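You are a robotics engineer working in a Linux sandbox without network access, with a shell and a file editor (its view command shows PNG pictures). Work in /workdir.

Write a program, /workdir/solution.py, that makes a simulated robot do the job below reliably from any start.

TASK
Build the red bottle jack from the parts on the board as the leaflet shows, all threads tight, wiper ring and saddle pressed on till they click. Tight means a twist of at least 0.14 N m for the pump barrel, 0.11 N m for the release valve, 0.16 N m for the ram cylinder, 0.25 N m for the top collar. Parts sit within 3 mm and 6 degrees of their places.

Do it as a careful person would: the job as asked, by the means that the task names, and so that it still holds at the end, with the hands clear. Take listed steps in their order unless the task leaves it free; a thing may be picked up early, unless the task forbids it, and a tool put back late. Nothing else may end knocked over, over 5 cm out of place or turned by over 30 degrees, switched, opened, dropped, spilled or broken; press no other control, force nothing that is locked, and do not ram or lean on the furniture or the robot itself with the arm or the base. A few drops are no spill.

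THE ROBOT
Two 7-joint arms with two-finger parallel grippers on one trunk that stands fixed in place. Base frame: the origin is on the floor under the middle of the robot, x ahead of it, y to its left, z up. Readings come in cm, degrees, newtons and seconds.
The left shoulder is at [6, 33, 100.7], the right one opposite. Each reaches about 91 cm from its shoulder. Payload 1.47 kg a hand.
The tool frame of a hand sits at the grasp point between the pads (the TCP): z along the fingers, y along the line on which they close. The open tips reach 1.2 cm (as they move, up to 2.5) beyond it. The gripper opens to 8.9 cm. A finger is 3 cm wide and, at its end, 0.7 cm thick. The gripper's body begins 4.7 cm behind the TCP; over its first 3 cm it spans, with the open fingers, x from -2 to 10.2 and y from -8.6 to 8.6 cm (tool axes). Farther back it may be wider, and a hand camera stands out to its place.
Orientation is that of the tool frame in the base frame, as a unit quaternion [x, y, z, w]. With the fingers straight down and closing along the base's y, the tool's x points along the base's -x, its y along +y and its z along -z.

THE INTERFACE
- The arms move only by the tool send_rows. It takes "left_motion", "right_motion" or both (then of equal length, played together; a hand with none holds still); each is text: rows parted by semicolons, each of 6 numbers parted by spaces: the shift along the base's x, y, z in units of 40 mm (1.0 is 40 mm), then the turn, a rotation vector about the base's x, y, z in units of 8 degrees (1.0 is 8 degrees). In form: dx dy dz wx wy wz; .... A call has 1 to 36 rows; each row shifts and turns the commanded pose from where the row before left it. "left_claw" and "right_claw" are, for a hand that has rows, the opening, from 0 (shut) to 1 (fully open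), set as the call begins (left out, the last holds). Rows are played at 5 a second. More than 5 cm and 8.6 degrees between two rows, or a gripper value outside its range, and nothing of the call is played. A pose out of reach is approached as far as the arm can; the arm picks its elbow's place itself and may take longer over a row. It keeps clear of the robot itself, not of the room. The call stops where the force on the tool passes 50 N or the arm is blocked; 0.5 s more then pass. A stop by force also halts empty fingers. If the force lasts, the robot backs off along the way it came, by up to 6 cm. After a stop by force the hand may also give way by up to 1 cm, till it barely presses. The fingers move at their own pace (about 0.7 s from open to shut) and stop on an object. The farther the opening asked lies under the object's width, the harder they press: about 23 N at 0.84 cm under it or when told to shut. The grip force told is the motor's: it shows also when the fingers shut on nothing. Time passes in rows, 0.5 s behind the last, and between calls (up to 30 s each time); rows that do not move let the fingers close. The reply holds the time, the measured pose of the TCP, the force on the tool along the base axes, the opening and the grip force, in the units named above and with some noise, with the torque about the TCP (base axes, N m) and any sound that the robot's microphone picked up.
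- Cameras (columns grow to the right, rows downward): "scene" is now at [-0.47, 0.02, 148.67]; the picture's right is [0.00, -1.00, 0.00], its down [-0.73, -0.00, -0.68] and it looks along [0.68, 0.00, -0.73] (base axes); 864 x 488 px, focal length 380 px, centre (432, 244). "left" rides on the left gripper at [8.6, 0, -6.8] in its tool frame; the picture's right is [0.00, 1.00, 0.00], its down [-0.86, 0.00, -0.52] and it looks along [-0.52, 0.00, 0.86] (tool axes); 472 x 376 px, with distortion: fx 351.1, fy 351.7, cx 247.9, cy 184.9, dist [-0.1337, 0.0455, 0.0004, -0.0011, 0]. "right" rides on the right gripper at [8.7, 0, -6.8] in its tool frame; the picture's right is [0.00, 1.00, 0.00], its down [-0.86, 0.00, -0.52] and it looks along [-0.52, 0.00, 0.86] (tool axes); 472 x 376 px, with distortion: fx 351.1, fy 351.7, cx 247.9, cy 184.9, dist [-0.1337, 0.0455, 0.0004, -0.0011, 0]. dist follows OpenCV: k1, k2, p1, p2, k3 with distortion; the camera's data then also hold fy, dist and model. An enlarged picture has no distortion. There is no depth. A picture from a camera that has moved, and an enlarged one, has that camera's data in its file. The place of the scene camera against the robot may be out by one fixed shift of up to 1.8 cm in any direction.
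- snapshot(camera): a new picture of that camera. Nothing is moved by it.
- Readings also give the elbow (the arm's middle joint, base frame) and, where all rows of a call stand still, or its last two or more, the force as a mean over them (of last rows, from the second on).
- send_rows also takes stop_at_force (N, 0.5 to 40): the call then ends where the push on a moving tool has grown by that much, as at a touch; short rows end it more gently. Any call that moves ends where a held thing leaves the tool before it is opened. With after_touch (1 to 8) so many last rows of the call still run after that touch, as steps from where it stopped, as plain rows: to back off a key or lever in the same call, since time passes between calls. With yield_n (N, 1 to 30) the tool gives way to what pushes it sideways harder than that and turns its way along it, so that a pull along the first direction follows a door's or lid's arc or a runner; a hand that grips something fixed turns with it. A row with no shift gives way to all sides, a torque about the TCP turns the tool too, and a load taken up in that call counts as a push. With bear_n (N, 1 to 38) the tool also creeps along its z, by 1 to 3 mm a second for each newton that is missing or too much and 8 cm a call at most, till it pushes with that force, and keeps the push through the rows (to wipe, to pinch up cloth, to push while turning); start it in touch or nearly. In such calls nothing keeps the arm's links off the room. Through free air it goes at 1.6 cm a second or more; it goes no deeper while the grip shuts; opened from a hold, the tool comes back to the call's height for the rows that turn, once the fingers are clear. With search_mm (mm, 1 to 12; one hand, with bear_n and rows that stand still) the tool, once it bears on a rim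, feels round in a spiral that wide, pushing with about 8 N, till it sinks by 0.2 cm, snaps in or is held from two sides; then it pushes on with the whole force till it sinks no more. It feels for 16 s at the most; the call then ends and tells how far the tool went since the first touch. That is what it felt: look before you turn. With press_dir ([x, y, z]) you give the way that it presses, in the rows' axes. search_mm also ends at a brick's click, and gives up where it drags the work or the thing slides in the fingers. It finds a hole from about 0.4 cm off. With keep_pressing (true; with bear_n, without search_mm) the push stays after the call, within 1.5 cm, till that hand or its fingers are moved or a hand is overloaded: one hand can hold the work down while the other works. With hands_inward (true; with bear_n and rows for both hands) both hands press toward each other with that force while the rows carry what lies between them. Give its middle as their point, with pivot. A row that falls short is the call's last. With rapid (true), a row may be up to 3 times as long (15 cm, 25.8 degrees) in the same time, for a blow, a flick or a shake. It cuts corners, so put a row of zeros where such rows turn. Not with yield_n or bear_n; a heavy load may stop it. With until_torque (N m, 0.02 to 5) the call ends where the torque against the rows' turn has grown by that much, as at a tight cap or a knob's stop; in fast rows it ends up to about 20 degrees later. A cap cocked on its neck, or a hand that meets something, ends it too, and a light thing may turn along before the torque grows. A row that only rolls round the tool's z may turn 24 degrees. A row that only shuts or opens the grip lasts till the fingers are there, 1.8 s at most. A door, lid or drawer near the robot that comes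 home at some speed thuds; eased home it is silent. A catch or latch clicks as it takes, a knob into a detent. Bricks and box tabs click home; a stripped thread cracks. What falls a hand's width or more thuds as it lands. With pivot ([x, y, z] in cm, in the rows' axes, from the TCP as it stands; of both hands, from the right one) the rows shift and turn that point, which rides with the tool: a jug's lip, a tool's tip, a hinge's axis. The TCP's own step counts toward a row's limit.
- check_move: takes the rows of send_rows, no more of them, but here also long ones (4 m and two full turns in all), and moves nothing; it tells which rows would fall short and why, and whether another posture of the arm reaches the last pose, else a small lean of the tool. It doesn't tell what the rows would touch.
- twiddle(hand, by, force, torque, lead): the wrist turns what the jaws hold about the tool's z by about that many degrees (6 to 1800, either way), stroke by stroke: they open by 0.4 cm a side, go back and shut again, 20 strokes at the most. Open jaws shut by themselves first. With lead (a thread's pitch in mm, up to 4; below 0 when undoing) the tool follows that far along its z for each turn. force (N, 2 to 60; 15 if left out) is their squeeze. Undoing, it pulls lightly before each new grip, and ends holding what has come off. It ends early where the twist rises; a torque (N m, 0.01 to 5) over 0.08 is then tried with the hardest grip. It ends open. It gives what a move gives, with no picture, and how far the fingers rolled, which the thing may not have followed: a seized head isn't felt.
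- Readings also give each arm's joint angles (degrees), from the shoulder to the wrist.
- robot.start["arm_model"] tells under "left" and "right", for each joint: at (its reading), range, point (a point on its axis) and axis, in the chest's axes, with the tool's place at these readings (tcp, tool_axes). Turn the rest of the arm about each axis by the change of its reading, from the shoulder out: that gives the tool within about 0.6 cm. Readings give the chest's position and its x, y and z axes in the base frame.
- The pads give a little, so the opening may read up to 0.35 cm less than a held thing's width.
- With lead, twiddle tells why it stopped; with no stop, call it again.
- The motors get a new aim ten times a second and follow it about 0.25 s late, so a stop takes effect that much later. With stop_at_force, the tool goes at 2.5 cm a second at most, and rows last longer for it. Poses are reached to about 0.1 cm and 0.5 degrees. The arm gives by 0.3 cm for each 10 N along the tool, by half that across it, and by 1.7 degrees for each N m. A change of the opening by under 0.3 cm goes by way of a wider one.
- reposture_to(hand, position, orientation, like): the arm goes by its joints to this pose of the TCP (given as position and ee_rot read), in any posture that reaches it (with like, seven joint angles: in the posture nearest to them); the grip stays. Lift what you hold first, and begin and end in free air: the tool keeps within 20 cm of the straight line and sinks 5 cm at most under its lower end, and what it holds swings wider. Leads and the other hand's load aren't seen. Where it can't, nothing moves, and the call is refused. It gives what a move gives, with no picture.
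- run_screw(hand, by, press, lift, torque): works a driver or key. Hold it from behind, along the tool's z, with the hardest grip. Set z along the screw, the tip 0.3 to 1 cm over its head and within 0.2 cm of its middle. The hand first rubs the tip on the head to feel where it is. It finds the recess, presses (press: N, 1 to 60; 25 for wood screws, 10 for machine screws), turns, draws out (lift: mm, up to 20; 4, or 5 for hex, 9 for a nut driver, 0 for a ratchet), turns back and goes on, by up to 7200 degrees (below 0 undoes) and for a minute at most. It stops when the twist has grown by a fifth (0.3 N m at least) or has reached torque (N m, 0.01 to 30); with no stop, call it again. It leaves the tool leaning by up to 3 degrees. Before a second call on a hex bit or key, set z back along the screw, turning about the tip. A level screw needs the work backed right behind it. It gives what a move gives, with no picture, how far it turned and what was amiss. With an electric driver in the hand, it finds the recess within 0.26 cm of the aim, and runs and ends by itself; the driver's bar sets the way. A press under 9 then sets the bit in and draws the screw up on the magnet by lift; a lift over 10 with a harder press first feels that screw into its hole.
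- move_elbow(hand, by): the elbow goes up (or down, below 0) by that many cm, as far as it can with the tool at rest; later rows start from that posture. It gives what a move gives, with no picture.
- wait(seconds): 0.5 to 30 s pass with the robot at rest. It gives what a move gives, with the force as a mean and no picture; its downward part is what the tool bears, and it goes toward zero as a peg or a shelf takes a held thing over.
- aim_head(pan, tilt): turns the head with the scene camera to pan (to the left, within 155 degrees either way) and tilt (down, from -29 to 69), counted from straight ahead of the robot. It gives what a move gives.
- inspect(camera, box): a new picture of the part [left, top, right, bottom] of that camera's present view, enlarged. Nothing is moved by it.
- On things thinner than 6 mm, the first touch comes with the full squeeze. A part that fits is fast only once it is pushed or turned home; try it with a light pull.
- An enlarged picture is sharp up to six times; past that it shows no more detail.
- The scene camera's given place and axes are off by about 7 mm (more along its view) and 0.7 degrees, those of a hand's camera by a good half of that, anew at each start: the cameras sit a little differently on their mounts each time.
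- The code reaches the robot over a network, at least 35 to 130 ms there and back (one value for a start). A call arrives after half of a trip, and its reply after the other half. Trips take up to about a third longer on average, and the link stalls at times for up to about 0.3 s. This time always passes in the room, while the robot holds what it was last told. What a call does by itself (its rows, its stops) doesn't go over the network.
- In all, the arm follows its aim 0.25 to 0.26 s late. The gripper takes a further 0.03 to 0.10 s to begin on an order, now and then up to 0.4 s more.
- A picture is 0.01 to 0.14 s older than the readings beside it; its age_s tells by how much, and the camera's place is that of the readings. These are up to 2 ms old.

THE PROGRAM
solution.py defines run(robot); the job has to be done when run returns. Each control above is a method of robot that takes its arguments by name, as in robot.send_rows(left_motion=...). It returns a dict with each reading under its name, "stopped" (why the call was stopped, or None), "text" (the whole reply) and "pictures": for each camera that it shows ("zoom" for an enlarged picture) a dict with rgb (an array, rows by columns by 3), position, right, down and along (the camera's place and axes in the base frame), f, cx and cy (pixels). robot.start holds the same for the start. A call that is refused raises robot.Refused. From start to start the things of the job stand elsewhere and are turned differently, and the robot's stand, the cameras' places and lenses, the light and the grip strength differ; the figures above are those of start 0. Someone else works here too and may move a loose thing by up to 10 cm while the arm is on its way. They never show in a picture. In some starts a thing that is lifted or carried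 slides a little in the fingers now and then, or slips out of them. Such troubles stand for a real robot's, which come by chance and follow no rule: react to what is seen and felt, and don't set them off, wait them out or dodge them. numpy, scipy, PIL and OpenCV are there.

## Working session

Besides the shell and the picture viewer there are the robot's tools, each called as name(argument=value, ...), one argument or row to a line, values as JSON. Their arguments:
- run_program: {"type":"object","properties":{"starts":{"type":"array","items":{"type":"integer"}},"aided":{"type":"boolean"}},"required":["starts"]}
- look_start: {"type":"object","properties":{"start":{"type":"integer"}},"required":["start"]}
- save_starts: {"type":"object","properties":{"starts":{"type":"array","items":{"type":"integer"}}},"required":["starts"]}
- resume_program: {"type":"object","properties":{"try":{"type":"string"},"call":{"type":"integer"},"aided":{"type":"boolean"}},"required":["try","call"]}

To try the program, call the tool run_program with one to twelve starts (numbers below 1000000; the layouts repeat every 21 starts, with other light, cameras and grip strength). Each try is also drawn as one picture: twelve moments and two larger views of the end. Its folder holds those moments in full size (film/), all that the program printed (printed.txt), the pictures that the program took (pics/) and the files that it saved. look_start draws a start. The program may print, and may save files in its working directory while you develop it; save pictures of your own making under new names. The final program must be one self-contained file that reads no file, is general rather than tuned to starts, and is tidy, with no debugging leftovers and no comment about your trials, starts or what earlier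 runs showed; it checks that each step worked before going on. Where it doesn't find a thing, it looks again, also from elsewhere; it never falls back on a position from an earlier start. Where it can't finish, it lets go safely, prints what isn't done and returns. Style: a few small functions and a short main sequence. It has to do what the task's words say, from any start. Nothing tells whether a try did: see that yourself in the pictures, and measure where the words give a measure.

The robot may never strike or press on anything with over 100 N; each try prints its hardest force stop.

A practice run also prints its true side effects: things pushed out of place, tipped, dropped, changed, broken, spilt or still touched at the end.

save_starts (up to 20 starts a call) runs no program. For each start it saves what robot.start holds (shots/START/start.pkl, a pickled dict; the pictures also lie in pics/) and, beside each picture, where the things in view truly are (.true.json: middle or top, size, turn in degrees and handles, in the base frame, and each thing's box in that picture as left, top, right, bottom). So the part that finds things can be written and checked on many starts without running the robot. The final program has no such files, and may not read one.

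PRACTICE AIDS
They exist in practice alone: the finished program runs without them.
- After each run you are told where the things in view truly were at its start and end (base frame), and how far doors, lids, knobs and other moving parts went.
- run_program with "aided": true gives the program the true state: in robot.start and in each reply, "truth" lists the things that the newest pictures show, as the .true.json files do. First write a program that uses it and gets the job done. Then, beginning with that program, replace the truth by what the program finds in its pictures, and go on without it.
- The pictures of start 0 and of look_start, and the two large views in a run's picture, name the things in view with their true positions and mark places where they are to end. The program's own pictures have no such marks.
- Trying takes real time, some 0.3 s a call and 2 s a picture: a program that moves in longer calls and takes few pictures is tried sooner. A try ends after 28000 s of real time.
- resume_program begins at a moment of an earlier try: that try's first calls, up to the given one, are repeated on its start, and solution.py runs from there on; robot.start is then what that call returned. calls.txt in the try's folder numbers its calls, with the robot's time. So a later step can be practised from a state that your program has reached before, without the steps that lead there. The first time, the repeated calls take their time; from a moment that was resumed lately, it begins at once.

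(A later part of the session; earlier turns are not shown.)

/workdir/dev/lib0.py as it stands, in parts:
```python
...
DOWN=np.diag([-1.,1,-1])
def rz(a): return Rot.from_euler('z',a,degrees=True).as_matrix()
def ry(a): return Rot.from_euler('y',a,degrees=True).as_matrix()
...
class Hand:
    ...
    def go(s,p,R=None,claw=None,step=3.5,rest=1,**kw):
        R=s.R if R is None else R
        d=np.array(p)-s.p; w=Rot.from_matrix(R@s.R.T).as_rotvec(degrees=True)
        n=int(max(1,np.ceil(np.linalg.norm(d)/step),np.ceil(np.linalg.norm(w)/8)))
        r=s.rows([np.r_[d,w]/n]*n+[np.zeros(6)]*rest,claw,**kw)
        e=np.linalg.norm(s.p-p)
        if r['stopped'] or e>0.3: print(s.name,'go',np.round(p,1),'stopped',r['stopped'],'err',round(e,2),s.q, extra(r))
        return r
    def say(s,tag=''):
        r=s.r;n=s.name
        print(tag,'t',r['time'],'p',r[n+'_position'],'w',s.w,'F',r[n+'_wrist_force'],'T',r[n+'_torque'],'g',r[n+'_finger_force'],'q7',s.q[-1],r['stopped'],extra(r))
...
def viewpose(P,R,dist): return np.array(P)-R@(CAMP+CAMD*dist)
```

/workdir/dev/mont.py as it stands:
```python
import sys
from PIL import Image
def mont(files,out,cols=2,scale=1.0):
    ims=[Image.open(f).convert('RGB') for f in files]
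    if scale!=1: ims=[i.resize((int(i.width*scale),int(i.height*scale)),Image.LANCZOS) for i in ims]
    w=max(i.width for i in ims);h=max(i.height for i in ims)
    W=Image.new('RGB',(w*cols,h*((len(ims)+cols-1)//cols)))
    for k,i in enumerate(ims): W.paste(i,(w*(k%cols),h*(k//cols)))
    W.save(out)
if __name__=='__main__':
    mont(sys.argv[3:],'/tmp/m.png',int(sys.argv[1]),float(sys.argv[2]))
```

View /tmp/m1.png

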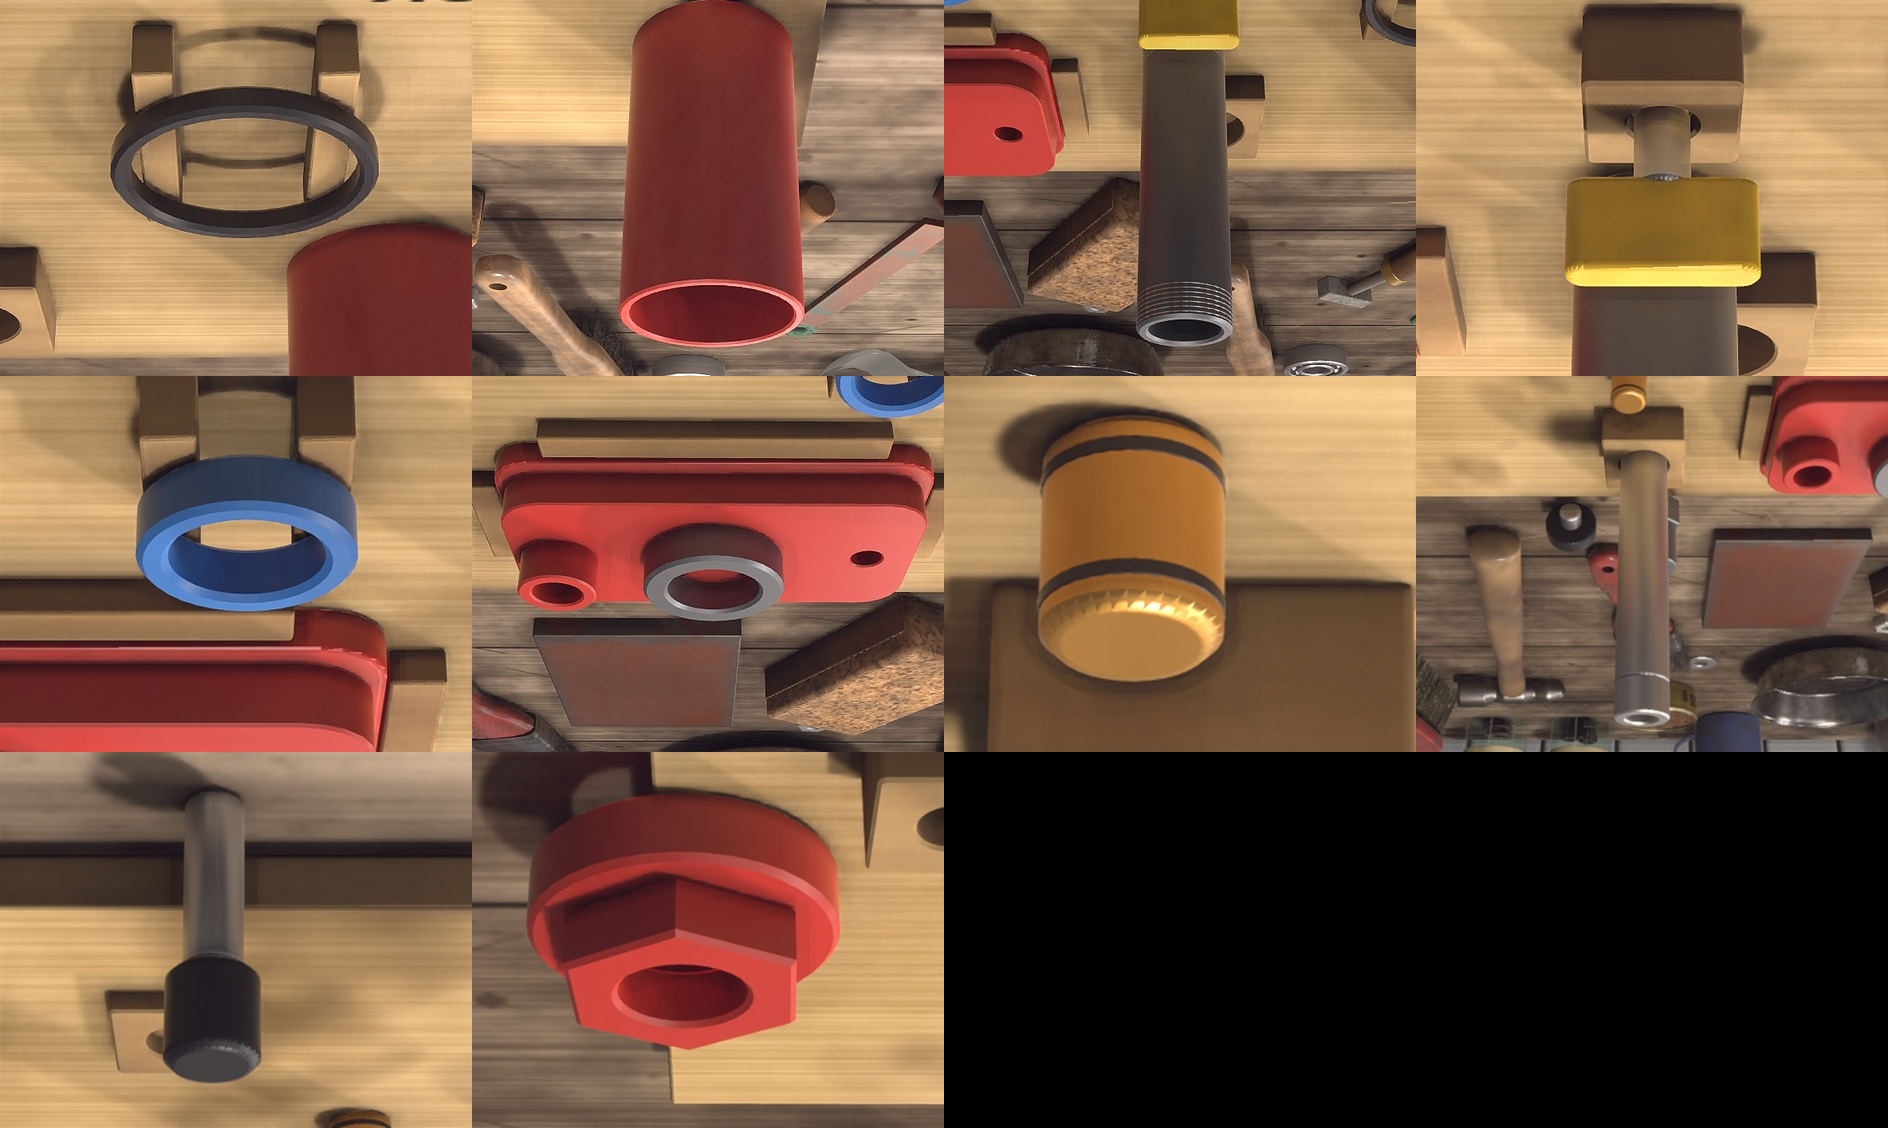

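View /tmp/m.png

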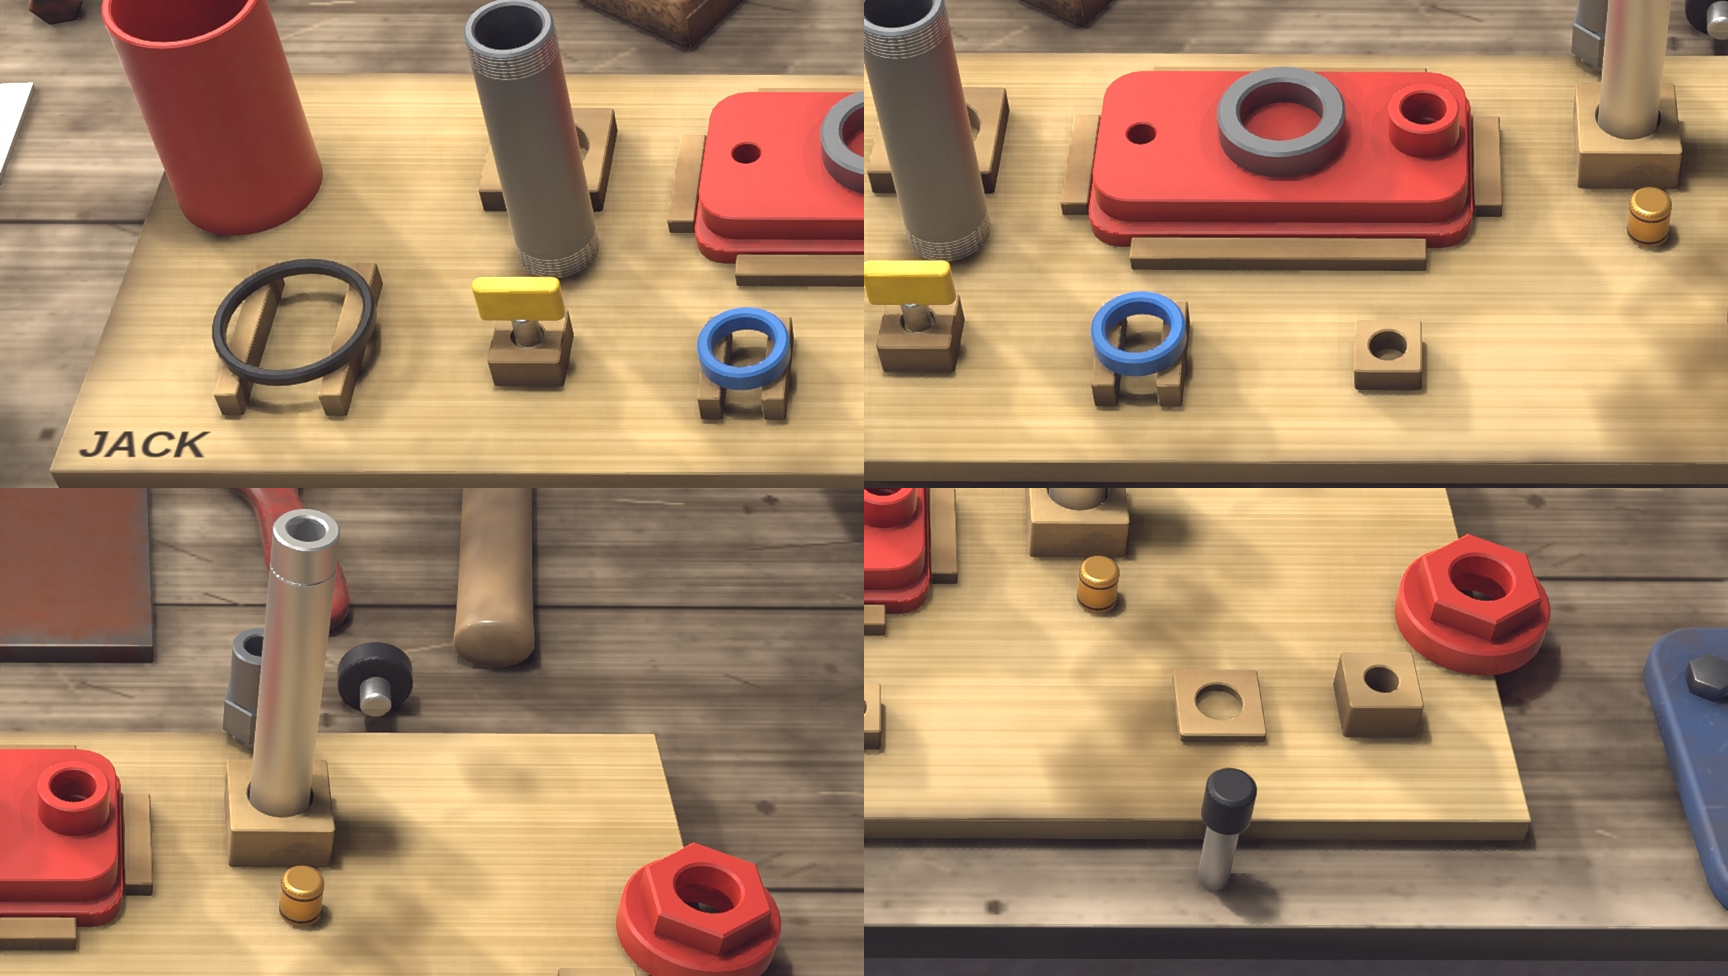

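```bash
cd /workdir; cat dev/lib0.py - > solution.py <<'E'
def run(robot):
    import os; print(os.getcwd(), os.cpu_count(), os.uname())
    T={t['name']:t for t in robot.start['truth']}
    L,Rr=Hand(robot,'left'),Hand(robot,'right')
    sc=robot.start['pictures']['scene']
    log=[]
    def snap(h,box=None):
        r=robot.snapshot(camera=h) if box is None else robot.inspect(camera=h,box=box)
        p=list(r['pictures'].values())[0]; p['cam']=h; p['read']={k:v for k,v in r.items() if k not in('pictures','truth')}; log.append(p)
    t0=time.time()
    print(robot.check_move(left_motion='4 -2 -5 0 0 0;0 0 0 0 0 10;0 0 0 0 0 -25;20 0 0 0 0 0'),time.time()-t0)
    print({k:v for k,v in robot.check_move(left_motion='4 -2 -5 0 0 0;0 0 0 0 -9 0').items() if k!='truth'},time.time()-t0)
    Rr.go([25,-45,125])
    B=np.array([57,4,89.])
    for h,sg in ((L,1),(Rr,-1)):
        for yaw,tilt,dy,d in ((0,0,0,32),(0,20,18,38),(0,-15,12,36),(60,10,20,38),(90,0,0,32),(135,10,10,36),(180,0,0,32),(180,15,18,38),(240,10,0,34)):
            R=rz(sg*yaw)@ry(tilt)@DOWN
            h.go(viewpose(B+[0,sg*dy,0],R,d),R,rest=3); h.say(str(yaw)); print(h.q)
            snap(h.name)
            if dy==0: snap(h.name,[148,105,348,265])
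        h.go([40,sg*25,120],rz(sg*120)@DOWN); h.go([25,sg*45,125],DOWN)
    snap('scene')
    for b in ([200,140,460,320],[380,140,640,320],[335,195,479,276]): snap('scene',b)
    print(log[-1]['read'],log[0]['read'])
    P=sc['position']+sc['along']*48+[0,-8,0]
    z=np.array([0,-1.,0]); y=np.array([.6793,0,-.7339]); R=np.c_[np.cross(y,z),y,z]
    L.go([35,15,120],rz(-45)@DOWN)
    for k in range(2):
        L.go(P,R,claw=8.9,rest=3); L.say(); print(L.q); snap('scene',[130,130,560,370])
        L.go(P,R,claw=3,rest=5); snap('scene',[330,160,560,330])
        R=R@rz(90)
    pickle.dump(log,open('log.pkl','wb'))
E
```

```text
(no output)
```

run_program(
  starts=[0],
  aided=true,
)

```text
start 0: the program ran to its end; ended at 80 s after 64 calls; force stops 0; side effects: none; picture: runs/005_start0/film.png
truly, at the start (base frame, cm): check valve middle [53.9, -9.4, 88.3], turned -122.0 degrees; pump plunger middle [42.0, -12.8, 88.7], turned -52.0 degrees; tank seal middle [49.0, 24.5, 88.9], turned -90.0 degrees; oil tank middle [57.1, 28.4, 92.2], turned 32.0 degrees; ram middle [58.0, -8.8, 94.5], turned -90.0 degrees; pump barrel middle [63.3, -8.2, 89.7], turned 168.0 degrees; release valve middle [48.5, 16.2, 89.4], turned -90.0 degrees; ram cylinder middle [53.8, 16.1, 93.0], turned -105.0 degrees; top collar middle [52.9, -23.5, 88.6], turned -178.0 degrees; wiper ring middle [47.7, 8.5, 89.0], turned -90.0 degrees; saddle middle [66.0, -13.2, 87.5], turned -94.0 degrees; vice jaw middle [40.7, -38.5, 93.0], slid to 0.0 (shut 0.0, open 8.0); jack board middle [53.5, 4.0, 87.7], turned -90.0 degrees; jack base middle [57.0, 4.0, 89.1], turned -90.0 degrees; vice screw bar middle [33.3, -38.5, 90.6], turned to 0.0 degrees (shut 0.0, open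 200.0)
truly, at the end (base frame, cm): check valve middle [53.9, -9.4, 88.3], turned -122.0 degrees; pump plunger middle [42.0, -12.8, 88.7], turned -52.0 degrees; tank seal middle [49.0, 24.5, 88.9], turned -90.0 degrees; ram middle [58.0, -8.8, 94.5], turned -90.0 degrees; pump barrel middle [63.3, -8.2, 89.7], turned 168.0 degrees; release valve middle [48.5, 16.2, 89.4], turned -90.0 degrees; ram cylinder middle [53.8, 16.1, 93.0], turned -105.0 degrees; top collar middle [52.9, -23.5, 88.6], turned -178.0 degrees; wiper ring middle [47.7, 8.5, 89.0], turned -90.0 degrees; saddle middle [66.0, -13.2, 87.5], turned -94.0 degrees; vice screw bar middle [33.3, -38.5, 90.6], turned to 0.0 degrees (shut 0.0, open 200.0); vice jaw middle [40.7, -38.5, 93.0], slid to 0.0 (shut 0.0, open 8.0); jack board middle [53.5, 4.0, 87.7], turned -90.0 degrees; jack base middle [57.0, 4.0, 89.1], turned -90.0 degrees
truly, parts that move: vice jaw slides from 0 (shut) to 80 (open) mm: 0 at the start, 0 to 0 on the way, 0 at the end; vice screw bar turns from 0 (shut) to 200 (open) degrees: 0 at the start, 0 to 0 on the way, 0 at the end; rag drawer slides from 0 (shut) to 320 (open) mm: 0 at the start, 0 to 0 on the way, 0 at the end
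 116.9, -25.8, 74.0, -124.4]
60 t 46.4 p [53.81, -10.62, 116.28] w 8.88 F [-1.1, 0.3, 0.8] T [0.01, -0.03, -0.02] g 0.0 q7 -108.6 None []
[55.6, 23.0, -52.8, 62.5, 28.6, 106.0, -108.6]
right go [ 57.   11.9 109.6] stopped None err 7.87 [43.7, 50.3, -44.1, 20.4, 39.5, 113.3, -69.8] ['right hand out of reach, approached as far as the arm can: row 5 (row 5: the arm is stretched; short by 1.2 cm and 2.0 degrees)']
90 t 48.3 p [55.92, 4.35, 111.67] w 8.88 F [0.2, -0.4, -0.2] T [0.02, 0.03, 0.01] g 0.1 q7 -69.8 None ['right hand out of reach, approached as far as the arm can: row 5 (row 5: the arm is stretched; short by 1.2 cm and 2.0 degrees)']
[43.7, 50.3, -44.1, 20.4, 39.5, 113.3, -69.8]
135 t 51.1 p [60.87, -2.09, 114.42] w 8.88 F [-0.3, 0.3, 0.7] T [-0.02, 0.01, 0.03] g 0.1 q7 -29.3 None []
[52.8, 38.3, -54.3, 46.5, 37.0, 97.8, -29.3]
right go [ 64.9   4.  109.6] stopped None err 6.41 [40.1, 48.9, -47.8, 23.8, 40.0, 106.3, -11.4] ['right hand out of reach, approached as far as the arm can: row 2 (row 2: the arm is stretched; short by 0.7 cm and 3.0 degrees)']
180 t 52.6 p [61.96, -0.54, 113.07] w 8.88 F [0.0, 0.0, 0.4] T [0.03, -0.03, -0.02] g 0.1 q7 -11.4 None ['right hand out of reach, approached as far as the arm can: row 2 (row 2: the arm is stretched; short by 0.7 cm and 3.0 degrees)']
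[40.1, 48.9, -47.8, 23.8, 40.0, 106.3, -11.4]
180 t 55.0 p [60.85, -13.99, 116.73] w 8.88 F [0.0, -0.6, 0.7] T [0.03, 0.03, -0.01] g 0.0 q7 4.7 None []
[74.0, 26.2, -75.0, 72.9, 24.3, 83.9, 4.7]
right go [ 59.4  -0.2 112.5] stopped None err 1.75 [45.2, 51.7, -60.5, 20.2, 38.7, 113.6, 73.9] ['right hand out of reach, approached as far as the arm can: row 8 (row 8: the arm is stretched; short by 1.8 cm and 7.0 degrees)']
240 t 57.4 p [59.62, -1.93, 112.88] w 8.88 F [-0.3, 0.0, -1.0] T [0.04, 0.02, -0.01] g 0.0 q7 73.9 None ['right hand out of reach, approached as far as the arm can: row 8 (row 8: the arm is stretched; short by 1.8 cm and 7.0 degrees)']
[45.2, 51.7, -60.5, 20.2, 38.7, 113.6, 73.9]
{'stopped': None, 'text': '6.00 times; it has an f, cx and cy of its own', '6.00 times; it has an f, cx and cy of its own': ''} {'stopped': None, 'text': 'taken', 'taken': ''}
 t 72.1 p [32.19, -7.76, 113.47] w 8.89 F [0.4, 0.3, 0.0] T [0.02, 0.02, 0.03] g 0.1 q7 -112.9 None []
[133.4, -97.4, -78.0, 141.7, -105.8, 14.6, -112.9]
 t 77.8 p [32.22, -7.95, 113.38] w 8.87 F [0.1, -0.1, 0.0] T [-0.02, 0.01, 0.0] g 0.0 q7 -156.1 None []
[132.5, -75.0, -79.5, 131.2, -138.6, -5.9, -156.1]
```

```bash
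cd /workdir; d=$(ls -d runs/* | tail -1); ls $d; cut -c1-1200 $d/printed.txt | head -24;  python3 dev/mont.py 2 1 $(ls $d/pics/*zoom.png | tail -4)
```

```text
calls.txt
film
film.png
log.pkl
pics
printed.txt
solution.py
/workdir/runs/005_start0 2 posix.uname_result(sysname='Linux', nodename='vm', release='7.3.0-fc-v770', version='#1 SMP PREEMPT_DYNAMIC Tue Jan  1 00:00:00 UTC 1980', machine='x86_64')
{'stopped': None, 'text': 'left hand would fall short: row 3, 4 (row 3: joint 7 at its end (1 is at the shoulder); short by 0.0 cm and 51.0 degrees; no clear posture reaches the last pose from here)', 'left hand would fall short': 'row 3, 4 (row 3: joint 7 at its end (1 is at the shoulder); short by 0.0 cm and 51.0 degrees; no clear posture reaches the last pose from here)', 'truth': [{'name': 'check valve', 'centre': [53.9, -9.4, 88.3], 'size': [1.5, 1.5, 1.8], 'yaw': -122.0, 'tilt': 0, 'foot_top_z': [87.4, 89.2]}, {'name': 'pump plunger', 'centre': [42.0, -12.8, 88.7], 'size': [1.7, 1.7, 5.4], 'yaw': -52.0, 'tilt': 0, 'foot_top_z': [86.0, 91.4]}, {'name': 'tank seal', 'centre': [49.0, 24.5, 88.9], 'size': [5.6, 5.5, 0.6], 'yaw': -90.0, 'tilt': 0, 'foot_top_z': [88.6, 89.2]}, {'name': 'oil tank', 'centre': [57.1, 28.4, 92.2], 'size': [5.4, 5.3, 9.6], 'yaw': 32.0, 'tilt': 0, 'foot_top_z': [87.4, 97.0]}, {'name': 'ram', 'centre': [58.0, -8.8, 94.5], 'size': [2.2, 2.2, 14.2], 'yaw': -90.0, 'tilt': 0, 'foot_top_z': [87.4, 101.6]}, {'name': 'pump barrel', 'centre': [63.3, -8.2, 89.7], 'size': [2.6, 2.3, 4.6], 'yaw': 168.0, 'tilt': 0, 'foot_top_z': [87.4, 92.0]}, {'name': 'release valve
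{'stopped': None, 'text': 'every row is in reach', 'every row is in reach': '', 'pictures': {}} 0.9294342994689941
0 t 5.0 p [49.21, 3.95, 109.51] w 8.89 F [-0.2, 0.3, 0.5] T [0.01, 0.03, -0.04] g 0.0 q7 -150.4 None []
[64.9, 10.7, -35.3, 84.9, 6.2, 86.3, -150.4]
left go [ 55.5  22.  116.9] stopped None err 2.51 [19.6, 42.5, -29.9, 21.3, 25.8, 135.4, -170.1] ['left hand out of reach, approached as far as the arm can: row 6 (row 6: the arm is stretched; short by 2.7 cm and 3.0 degrees)']
0 t 7.4 p [54.59, 19.86, 115.99] w 8.89 F [0.5, 0.4, -0.4] T [-0.03, 0.02, -0.03] g 0.0 q7 -170.1 None ['left hand out of reach, approached as far as the arm can: row 6 (row 6: the arm is stretched; short by 2.7 cm and 3.0 degrees)']
[19.6, 42.5, -29.9, 21.3, 25.8, 135.4, -170.1]
0 t 10.0 p [41.2, 15.98, 109.63] w 8.89 F [0.3, -0.9, -0.4] T [-0.02, 0.0, -0.03] g 0.2 q7 -144.0 None []
[41.4, -28.0, -9.0, 125.7, -12.8, 69.7, -144.0]
60 t 13.1 p [53.76, 18.46, 116.26] w 8.89 F [0.4, -0.1, 0.1] T [0.02, 0.02, -0.01] g 0.0 q7 -109.1 None []
[28.2, 11.7, -19.7, 70.6, 13.2, 102.0, -109.1]
90 t 15.8 p [57.07, -3.96, 109.59] w 8.89 F [-0.5, -0.3, 0.5] T [-0.03, 0.07, 0.01] g 0.1 q7 -56.6 None []
[39.8, 46.1, -13.7, 28.1, 10.3, 106.4, -56.6]
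135 t 18.4 p [60.86, 10.04, 114.46] w 8.89 F [0.5, -0.4, 0.4] T [-0.01, 0.01, -0.05] g 0.1 q7 -29.2 None []
[40.2, 20.8, -27.0, 65.3, 14.1, 87.0, -29.2]
left go [ 64.9   4.  109.6] stopped None err 2.56 [31.2, 48.2, -25.8, 23.7, 20.5, 106.8, 7.7] ['left hand out of reach, approached as far as the arm can: row 5 (row 5: the arm is stretched; short by 1.1 cm and 6.0 degrees)']
180 t 20.3 p [63.73, 5.82, 110.99] w 8.89 F [-0.5, -0.7, -0.1] T [0.02, 0.0, 0.02] g 0.1 q7 7.7 None ['left hand out of reach, approached as far as the arm can: row 5 (row 5: the arm is stretched; short by 1.1 cm and 6.0 degrees)']
[31.2, 48.2, -25.8, 23.7, 20.5, 106.8, 7.7]
180 t 22.8 p [60.82, 22.01, 116.64] w 8.89 F [0.2, -0.1, -0.4] T [-0.01, -0.01, 0.0] g 0.2 q7 9.2 None []
[46.6, 7.9, -37.9, 81.0, 2.6, 78.0, 9.2]
240 t 25.7 p [59.59, 8.27, 112.54] w 8.89 F [-0.5, 0.0, -0.7] T [-0.03, -0.04, 0.01] g 0.1 q7 77.4 None []
[51.7, 32.4, -40.9, 53.4, 10.8, 98.2, 77.4]
0 t 38.3 p [49.2, 4.11, 109.54] w 8.88 F [-0.9, -0.1, -0.5] T [0.02, -0.03, -0.02] g 0.1 q7 -148.2 None []
```

View /tmp/m.png

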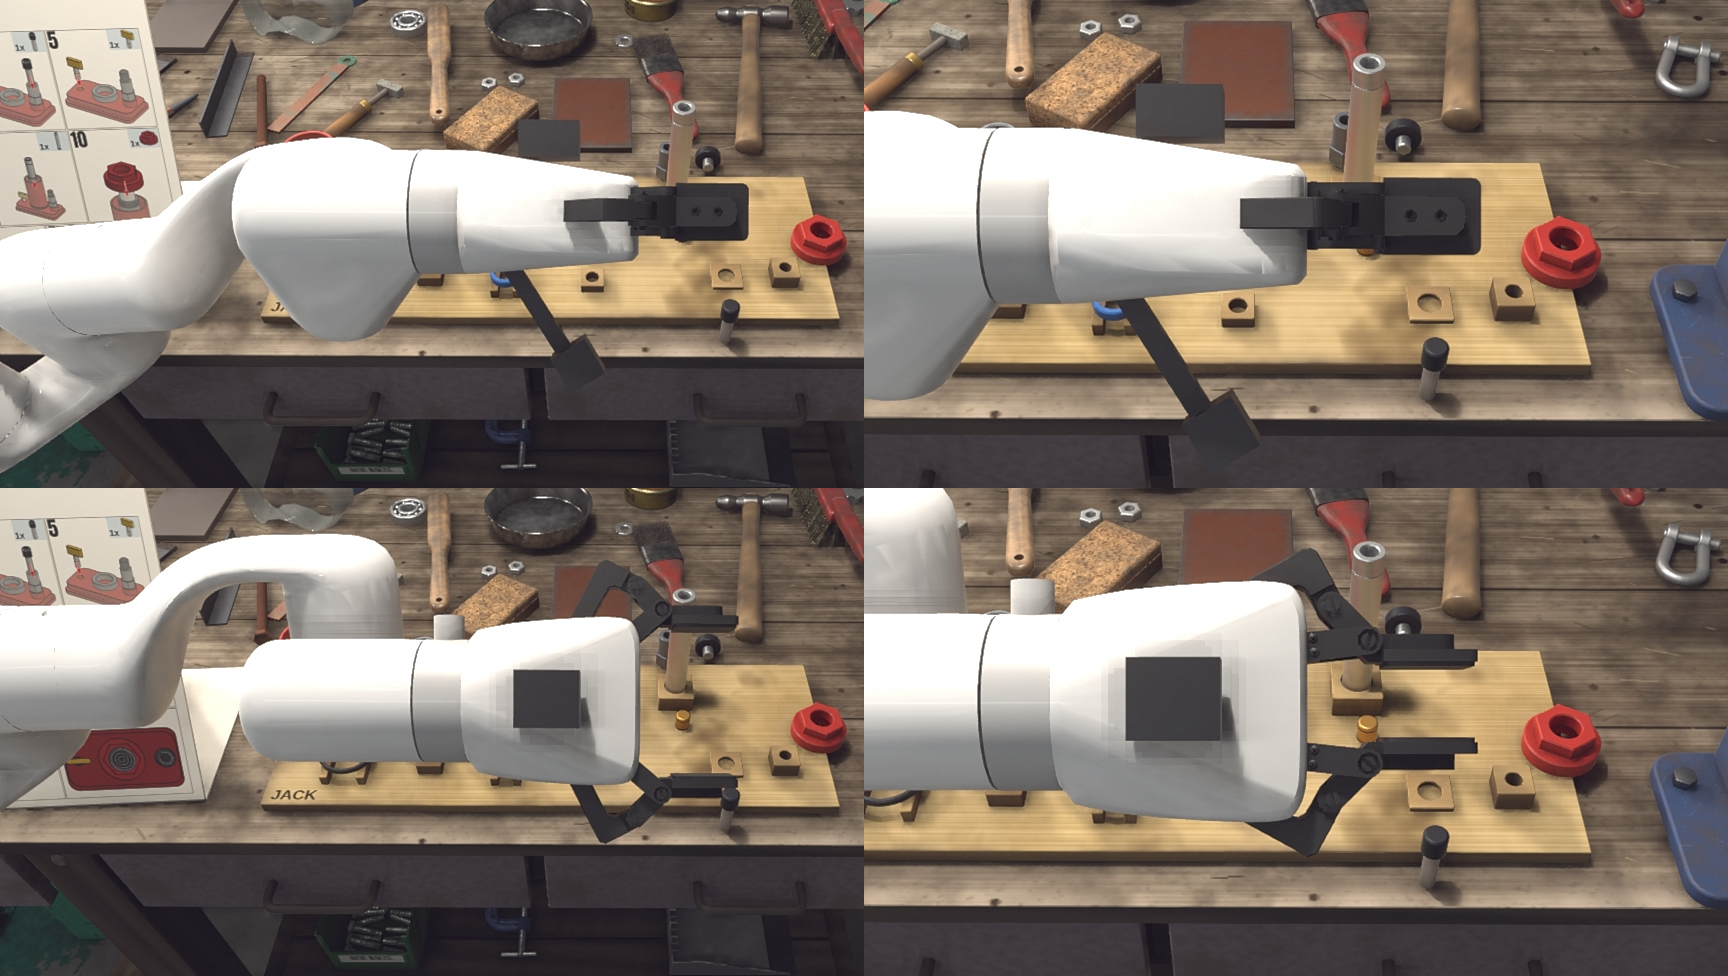

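```bash
cd /workdir; cat > dev/ba0.py <<'E'
import pickle,numpy as np,cv2,time,itertools
from scipy.spatial.transform import Rotation as Rot
from scipy.optimize import least_squares
log=pickle.load(open('runs/005_start0/log.pkl','rb'))[:-4]
sift=cv2.SIFT_create(nfeatures=1500,contrastThreshold=0.02,enable_precise_upscale=True)
F=[]
for p in log:
    k,d=sift.detectAndCompute(cv2.cvtColor(p['rgb'],cv2.COLOR_RGB2GRAY),None)
    uv=np.array([x.pt for x in k])
    p['uv']=uv;p['d']=d
    p['A']=np.c_[p['right'],p['down'],p['along']]
def norm(p,uv,off):
    K=np.array([[p['f'],0,p['cx']],[0,p.get('fy',p['f']),p['cy']],[0,0,1]])
    n=cv2.undistortPoints((uv+off)[:,None],K,np.array(p.get('dist',np.zeros(5)),float))[:,0]
    return np.c_[n,np.ones(len(n))]
ci={'left':0,'right':1,'scene':2}
bf=cv2.BFMatcher(); M=[]
for i,j in itertools.combinations(range(len(log)),2):
    a,b=log[i],log[j]
    if np.linalg.norm(a['position']-b['position'])<3: continue
    m=[x for x,y in bf.knnMatch(a['d'],b['d'],k=2) if x.distance<0.75*y.distance]
    M+=[(i,x.queryIdx,j,x.trainIdx) for x in m]
M=np.array(M);print(len(M))
for off in (0,0.5):
    N=[norm(p,p['uv'],off) for p in log]
    na=np.array([N[i][k] for i,k in M[:,:2]]);nb=np.array([N[i][k] for i,k in M[:,2:]])
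    A=np.array([p['A'] for p in log]);P=np.array([p['position'] for p in log]);C=np.array([ci[p['cam']] for p in log])
    def res(x,sel,full=False):
        x=x.reshape(3,7)
        A2=A@Rot.from_rotvec(x[C,3:6],degrees=True).as_matrix();P2=P+np.einsum('nij,nj->ni',A,x[C,:3])
        s=np.c_[1+x[C,6]/100,1+x[C,6]/100,np.ones(len(C))]
        i,j=M[sel,0],M[sel,2]
        da=np.einsum('nij,nj->ni',A2[i],na[sel]*s[i]);db=np.einsum('nij,nj->ni',A2[j],nb[sel]*s[j])
        da/=np.linalg.norm(da,axis=1)[:,None];db/=np.linalg.norm(db,axis=1)[:,None]
        t=P2[j]-P2[i]
        e=np.einsum('ni,ni->n',t,np.cross(da,db))/np.sqrt((np.cross(t,da)**2).sum(1)+(np.cross(t,db)**2).sum(1))*351
        if full:
            n=np.cross(da,db); s=np.einsum('ni,ni->n',np.cross(t,db),n)/(n*n).sum(1)
            return e,P2[i]+da*s[:,None]
        return np.r_[e,(x/[.4,.4,.4,.4,.4,.4,1]).ravel()*0.2]
    x=np.zeros(21);al=np.ones(len(M),bool)
    for th in (15,5,2,1):
        e,X=res(x,al,True); sel=(abs(e)<th)&(X[:,2]>78)&(X[:,2]<104)
        r=least_squares(res,x,args=(sel,),loss='soft_l1',f_scale=th/4);x=r.x
    e,X=res(x,al,True)
    print(off,sel.sum(),e[sel].std());print(np.round(x.reshape(3,7),3));print(np.round(np.sqrt(np.diag(np.linalg.inv(r.jac.T@r.jac))).reshape(3,7)*e[sel].std(),3))
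    h,b=np.histogram(X[sel,2],np.arange(85.5,88,.1));print(h)
for p in log:
    c=x.reshape(3,7)[ci[p['cam']]];p['position']=p['position']+p['A']@c[:3];A=p['A']@Rot.from_rotvec(c[3:6],degrees=True).as_matrix();p['right'],p['down'],p['along']=A.T
pickle.dump(log,open('/tmp/log_cal.pkl','wb'))
for s in range(0,21,3):
    d=pickle.load(open(f'shots/{s}/start.pkl','rb'))
    for h in('left','right'):
        p=d['pictures'][h];R=Rot.from_quat(d[h+'_ee_rot']).as_matrix()
        print(s,h,np.round(R.T@(p['position']-d[h+'_position']),2),np.round(R.T@p['along'],4),p['f'],p['fy'],p['cx'],p['cy'],p['dist'][:2],p['rgb'].shape,d['pictures']['scene']['f'])
E
python3 dev/ba0.py; python3 dev/mont.py 4 1 $(ls runs/005_start0/pics/*left.png | tail -8) $(ls runs/005_start0/pics/*right.png | tail -8 | head -2)  $(ls runs/005_start0/pics/*zoom.png | head -2)
```

```text
12519
0 6990 0.32364432962394774
[[-2.41000e-01  3.04000e-01  3.40000e-01 -4.80000e-01  2.48000e-01
  -1.36000e-01 -2.94000e-01]
 [ 4.60000e-01  8.20000e-02 -5.57000e-01 -3.94000e-01 -1.90000e-02
  -2.89000e-01 -1.78000e-01]
 [ 1.13200e+00  3.86280e+01 -5.36888e+02  3.45600e+00  6.80000e-02
  -9.21000e-01 -8.59140e+01]]
[[9.0000e-03 1.6000e-02 3.0000e-02 1.9000e-02 1.2000e-02 8.0000e-03
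  8.9000e-02]
 [1.1000e-02 1.6000e-02 3.3000e-02 2.1000e-02 1.5000e-02 8.0000e-03
  9.1000e-02]
 [2.0230e+00 5.0480e+00 5.0224e+01 3.5600e-01 1.8500e-01 1.0700e-01
  1.1310e+00]]
[  22   32   41   68  248  748 1210  469  196  104   76   62   47   37
   42   57   63   69   85  106  120   70   72   63]
0.5 7004 0.31954279955874454
[[-2.4600e-01  2.8800e-01  4.1200e-01 -4.1800e-01  1.8300e-01 -1.3400e-01
  -1.2800e-01]
 [ 4.5800e-01  4.7000e-02 -5.6100e-01 -3.6500e-01 -8.8000e-02 -2.9000e-01
  -2.4400e-01]
 [ 9.8500e-01  3.7671e+01 -5.4356e+02  3.3360e+00  7.7000e-02 -9.1500e-01
  -8.6060e+01]]
[[8.0000e-03 1.5000e-02 2.9000e-02 1.9000e-02 1.2000e-02 8.0000e-03
  8.8000e-02]
 [1.1000e-02 1.6000e-02 3.2000e-02 2.1000e-02 1.5000e-02 8.0000e-03
  8.9000e-02]
 [1.7890e+00 4.9890e+00 4.9715e+01 3.5700e-01 1.6200e-01 1.0600e-01
  1.0970e+00]]
[  21   33   43   76  273  921 1112  393  174  103   76   58   47   25
   49   46   36   72  121  127  112   79   61   62]
0 left [ 8.67  0.   -6.83] [-5.163e-01 -6.000e-04  8.564e-01] 351.1 351.7 247.9 184.9 [-0.1337  0.0455] (376, 472, 3) 380.0
0 right [ 8.61 -0.05 -6.77] [-5.165e-01 -1.000e-04  8.563e-01] 351.1 351.7 247.9 184.9 [-0.1337  0.0455] (376, 472, 3) 380.0
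3 left [ 8.59  0.03 -6.78] [-5.173e-01  7.000e-04  8.558e-01] 351.1 351.7 247.9 184.9 [-0.1337  0.0455] (376, 472, 3) 298.6
3 right [ 8.7   0.01 -6.79] [-5.174e-01  7.000e-04  8.558e-01] 351.1 351.7 247.9 184.9 [-0.1337  0.0455] (376, 472, 3) 298.6
6 left [ 8.65  0.03 -6.83] [-5.166e-01 -4.000e-04  8.563e-01] 351.1 351.7 247.9 184.9 [-0.1337  0.0455] (376, 472, 3) 363.4
6 right [ 8.67 -0.05 -6.77] [-5.169e-01 -2.000e-04  8.561e-01] 351.1 351.7 247.9 184.9 [-0.1337  0.0455] (376, 472, 3) 363.4
9 left [ 8.64  0.02 -6.8 ] [-5.159e-01 -3.000e-04  8.566e-01] 351.1 351.7 247.9 184.9 [-0.1337  0.0455] (376, 472, 3) 358.6
9 right [ 8.71 -0.02 -6.77] [-5.160e-01  1.000e-04  8.566e-01] 351.1 351.7 247.9 184.9 [-0.1337  0.0455] (376, 472, 3) 358.6
12 left [ 8.62  0.02 -6.81] [-5.174e-01 -5.000e-04  8.558e-01] 351.1 351.7 247.9 184.9 [-0.1337  0.0455] (376, 472, 3) 370.3
12 right [ 8.71  0.01 -6.79] [-0.5174  0.      0.8558] 351.1 351.7 247.9 184.9 [-0.1337  0.0455] (376, 472, 3) 370.3
15 left [ 8.66 -0.02 -6.78] [-0.516   0.002   0.8566] 351.1 351.7 247.9 184.9 [-0.1337  0.0455] (376, 472, 3) 384.0
15 right [ 8.66  0.01 -6.8 ] [-0.5164  0.0021  0.8563] 351.1 351.7 247.9 184.9 [-0.1337  0.0455] (376, 472, 3) 384.0
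18 left [ 8.66  0.03 -6.82] [-0.5172  0.      0.8559] 351.1 351.7 247.9 184.9 [-0.1337  0.0455] (376, 472, 3) 293.1
18 right [ 8.73 -0.03 -6.8 ] [-5.173e-01  2.000e-04  8.559e-01] 351.1 351.7 247.9 184.9 [-0.1337  0.0455] (376, 472, 3) 293.1
```

View /tmp/m.png

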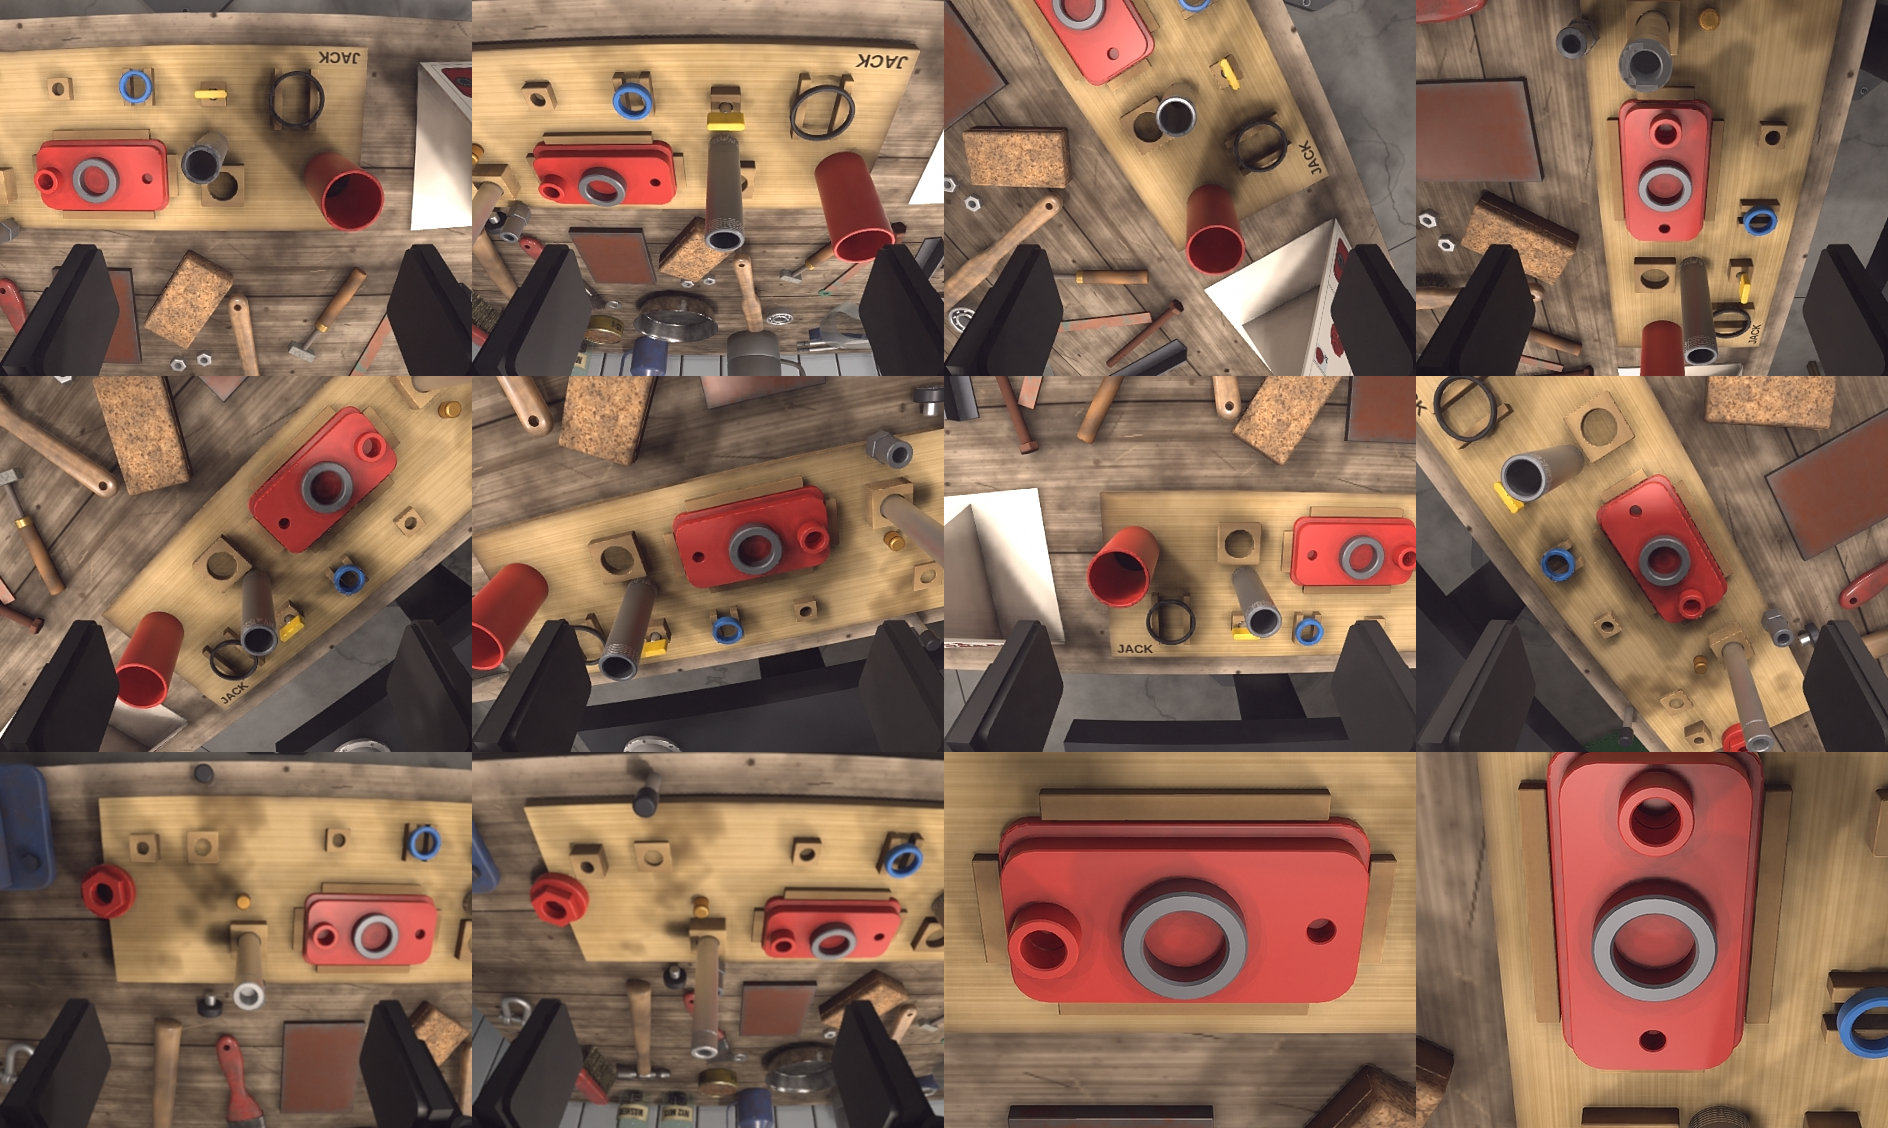

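```bash
cd /workdir; python3 - <<'E'
import re
s=open('dev/ba0.py').read()
s=s[:s.index('for s in range(0,21,3)')]
s=s.replace("(x/[.4,.4,.4,.4,.4,.4,1]).ravel()*0.2]","np.tile((x/[.6,.6,.6,.5,.5,.5,.001]).ravel()*0.03,100)]").replace("loss='soft_l1'","loss='cauchy'")
s=s.replace("for off in (0,0.5):","""
for i,j in itertools.combinations(range(len(log)),2):
    a,b=log[i],log[j]
    if np.linalg.norm(a['position']-b['position'])<.5 and a['f']<400:
        m=[x for x,y in bf.knnMatch(a['d'],b['d'],k=2) if x.distance<0.7*y.distance]
        na=norm(a,a['uv'][[x.queryIdx for x in m]],.5);nb=norm(b,b['uv'][[x.trainIdx for x in m]],.5)@b['A'].T@a['A'];nb/=nb[:,2:]
        print(a['cam'],len(m),np.round(np.median(nb-na,0)[:2]*a['f'],2),np.round(a['position']-b['position'],2),b['f'],b.get('fy'),b['cx'],b['cy'],a['age_s'])
np.set_printoptions(suppress=True)
for off in (0,0.5):""")
s=s.replace("    h,b=np.hist","    print([(sel&(C[M[:,2]]==2)).sum(),e[sel&(C[M[:,2]]==2)].std()])\n    h,b=np.hist")
open('dev/ba0.py','w').write(s)
E
python3 dev/ba0.py
```

```text
12519
left 52 [-0.07 -0.11] [0. 0. 0.] 812.4 None 235.3 187.8 0.038
left 218 [-6.25  1.34] [-0.05 -0.12  0.04] 351.1 351.7 247.9 184.9 0.038
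left 37 [-6.47  1.22] [-0.05 -0.12  0.04] 812.4 None 235.3 187.8 0.038
left 38 [-0.04 -0.28] [ 0.    0.   -0.01] 812.4 None 235.3 187.8 0.056
left 35 [ 0.01 -0.23] [-0.01  0.    0.01] 812.4 None 235.3 187.8 0.029
left 38 [ 0.06 -0.01] [ 0.    0.   -0.01] 812.4 None 235.3 187.8 0.056
right 48 [ 0.02 -0.16] [0. 0. 0.] 812.4 None 235.3 187.8 0.031
right 60 [-0.01 -0.43] [-0.01  0.03  0.01] 812.4 None 235.3 187.8 0.037
right 35 [ 0.24 -0.21] [ 0.    0.01 -0.01] 812.4 None 235.3 187.8 0.031
right 51 [-0.02 -0.39] [0.01 0.   0.  ] 812.4 None 235.3 187.8 0.043
scene 190 [0.03 0.04] [ 0.   -0.01  0.  ] 1030.3 None 708.5 282.0 0.032
scene 140 [0.03 0.01] [0. 0. 0.] 1030.3 None 220.5 282.0 0.032
scene 39 [0.08 0.08] [ 0.   -0.01  0.  ] 2280.2 None 582.0 295.0 0.032
0 6942 0.2984818377681502
[[-0.235  0.316  0.445 -0.462  0.241 -0.134 -0.   ]
 [ 0.454  0.088 -0.493 -0.386 -0.009 -0.281 -0.   ]
 [ 1.184  1.218  0.761  0.093  0.321 -0.235 -0.   ]]
[[0.009 0.015 0.014 0.019 0.013 0.009 0.001]
 [0.012 0.016 0.014 0.021 0.017 0.009 0.001]
 [0.049 0.051 0.031 0.033 0.032 0.017 0.001]]
[np.int64(1884), np.float64(0.27382483868898144)]
[  20   38   76  125  290  920 1345  452  167   77   63   40   43   33
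   35   37   32   47   76  140  134   89   84   70]
0.5 6957 0.2896766705076187
[[-0.242  0.291  0.463 -0.412  0.177 -0.14  -0.   ]
 [ 0.451  0.052 -0.477 -0.355 -0.076 -0.286 -0.   ]
 [ 1.201  1.251  0.795  0.138  0.284 -0.247 -0.   ]]
[[0.009 0.014 0.013 0.018 0.013 0.008 0.001]
 [0.011 0.016 0.013 0.021 0.016 0.008 0.001]
 [0.046 0.048 0.03  0.032 0.03  0.017 0.001]]
[np.int64(1887), np.float64(0.25501885522515017)]
[  17   28   64   95  317 1189 1220  365  159   70   54   46   51   32
   36   38   25   60   87  154  114   78   81   79]
```

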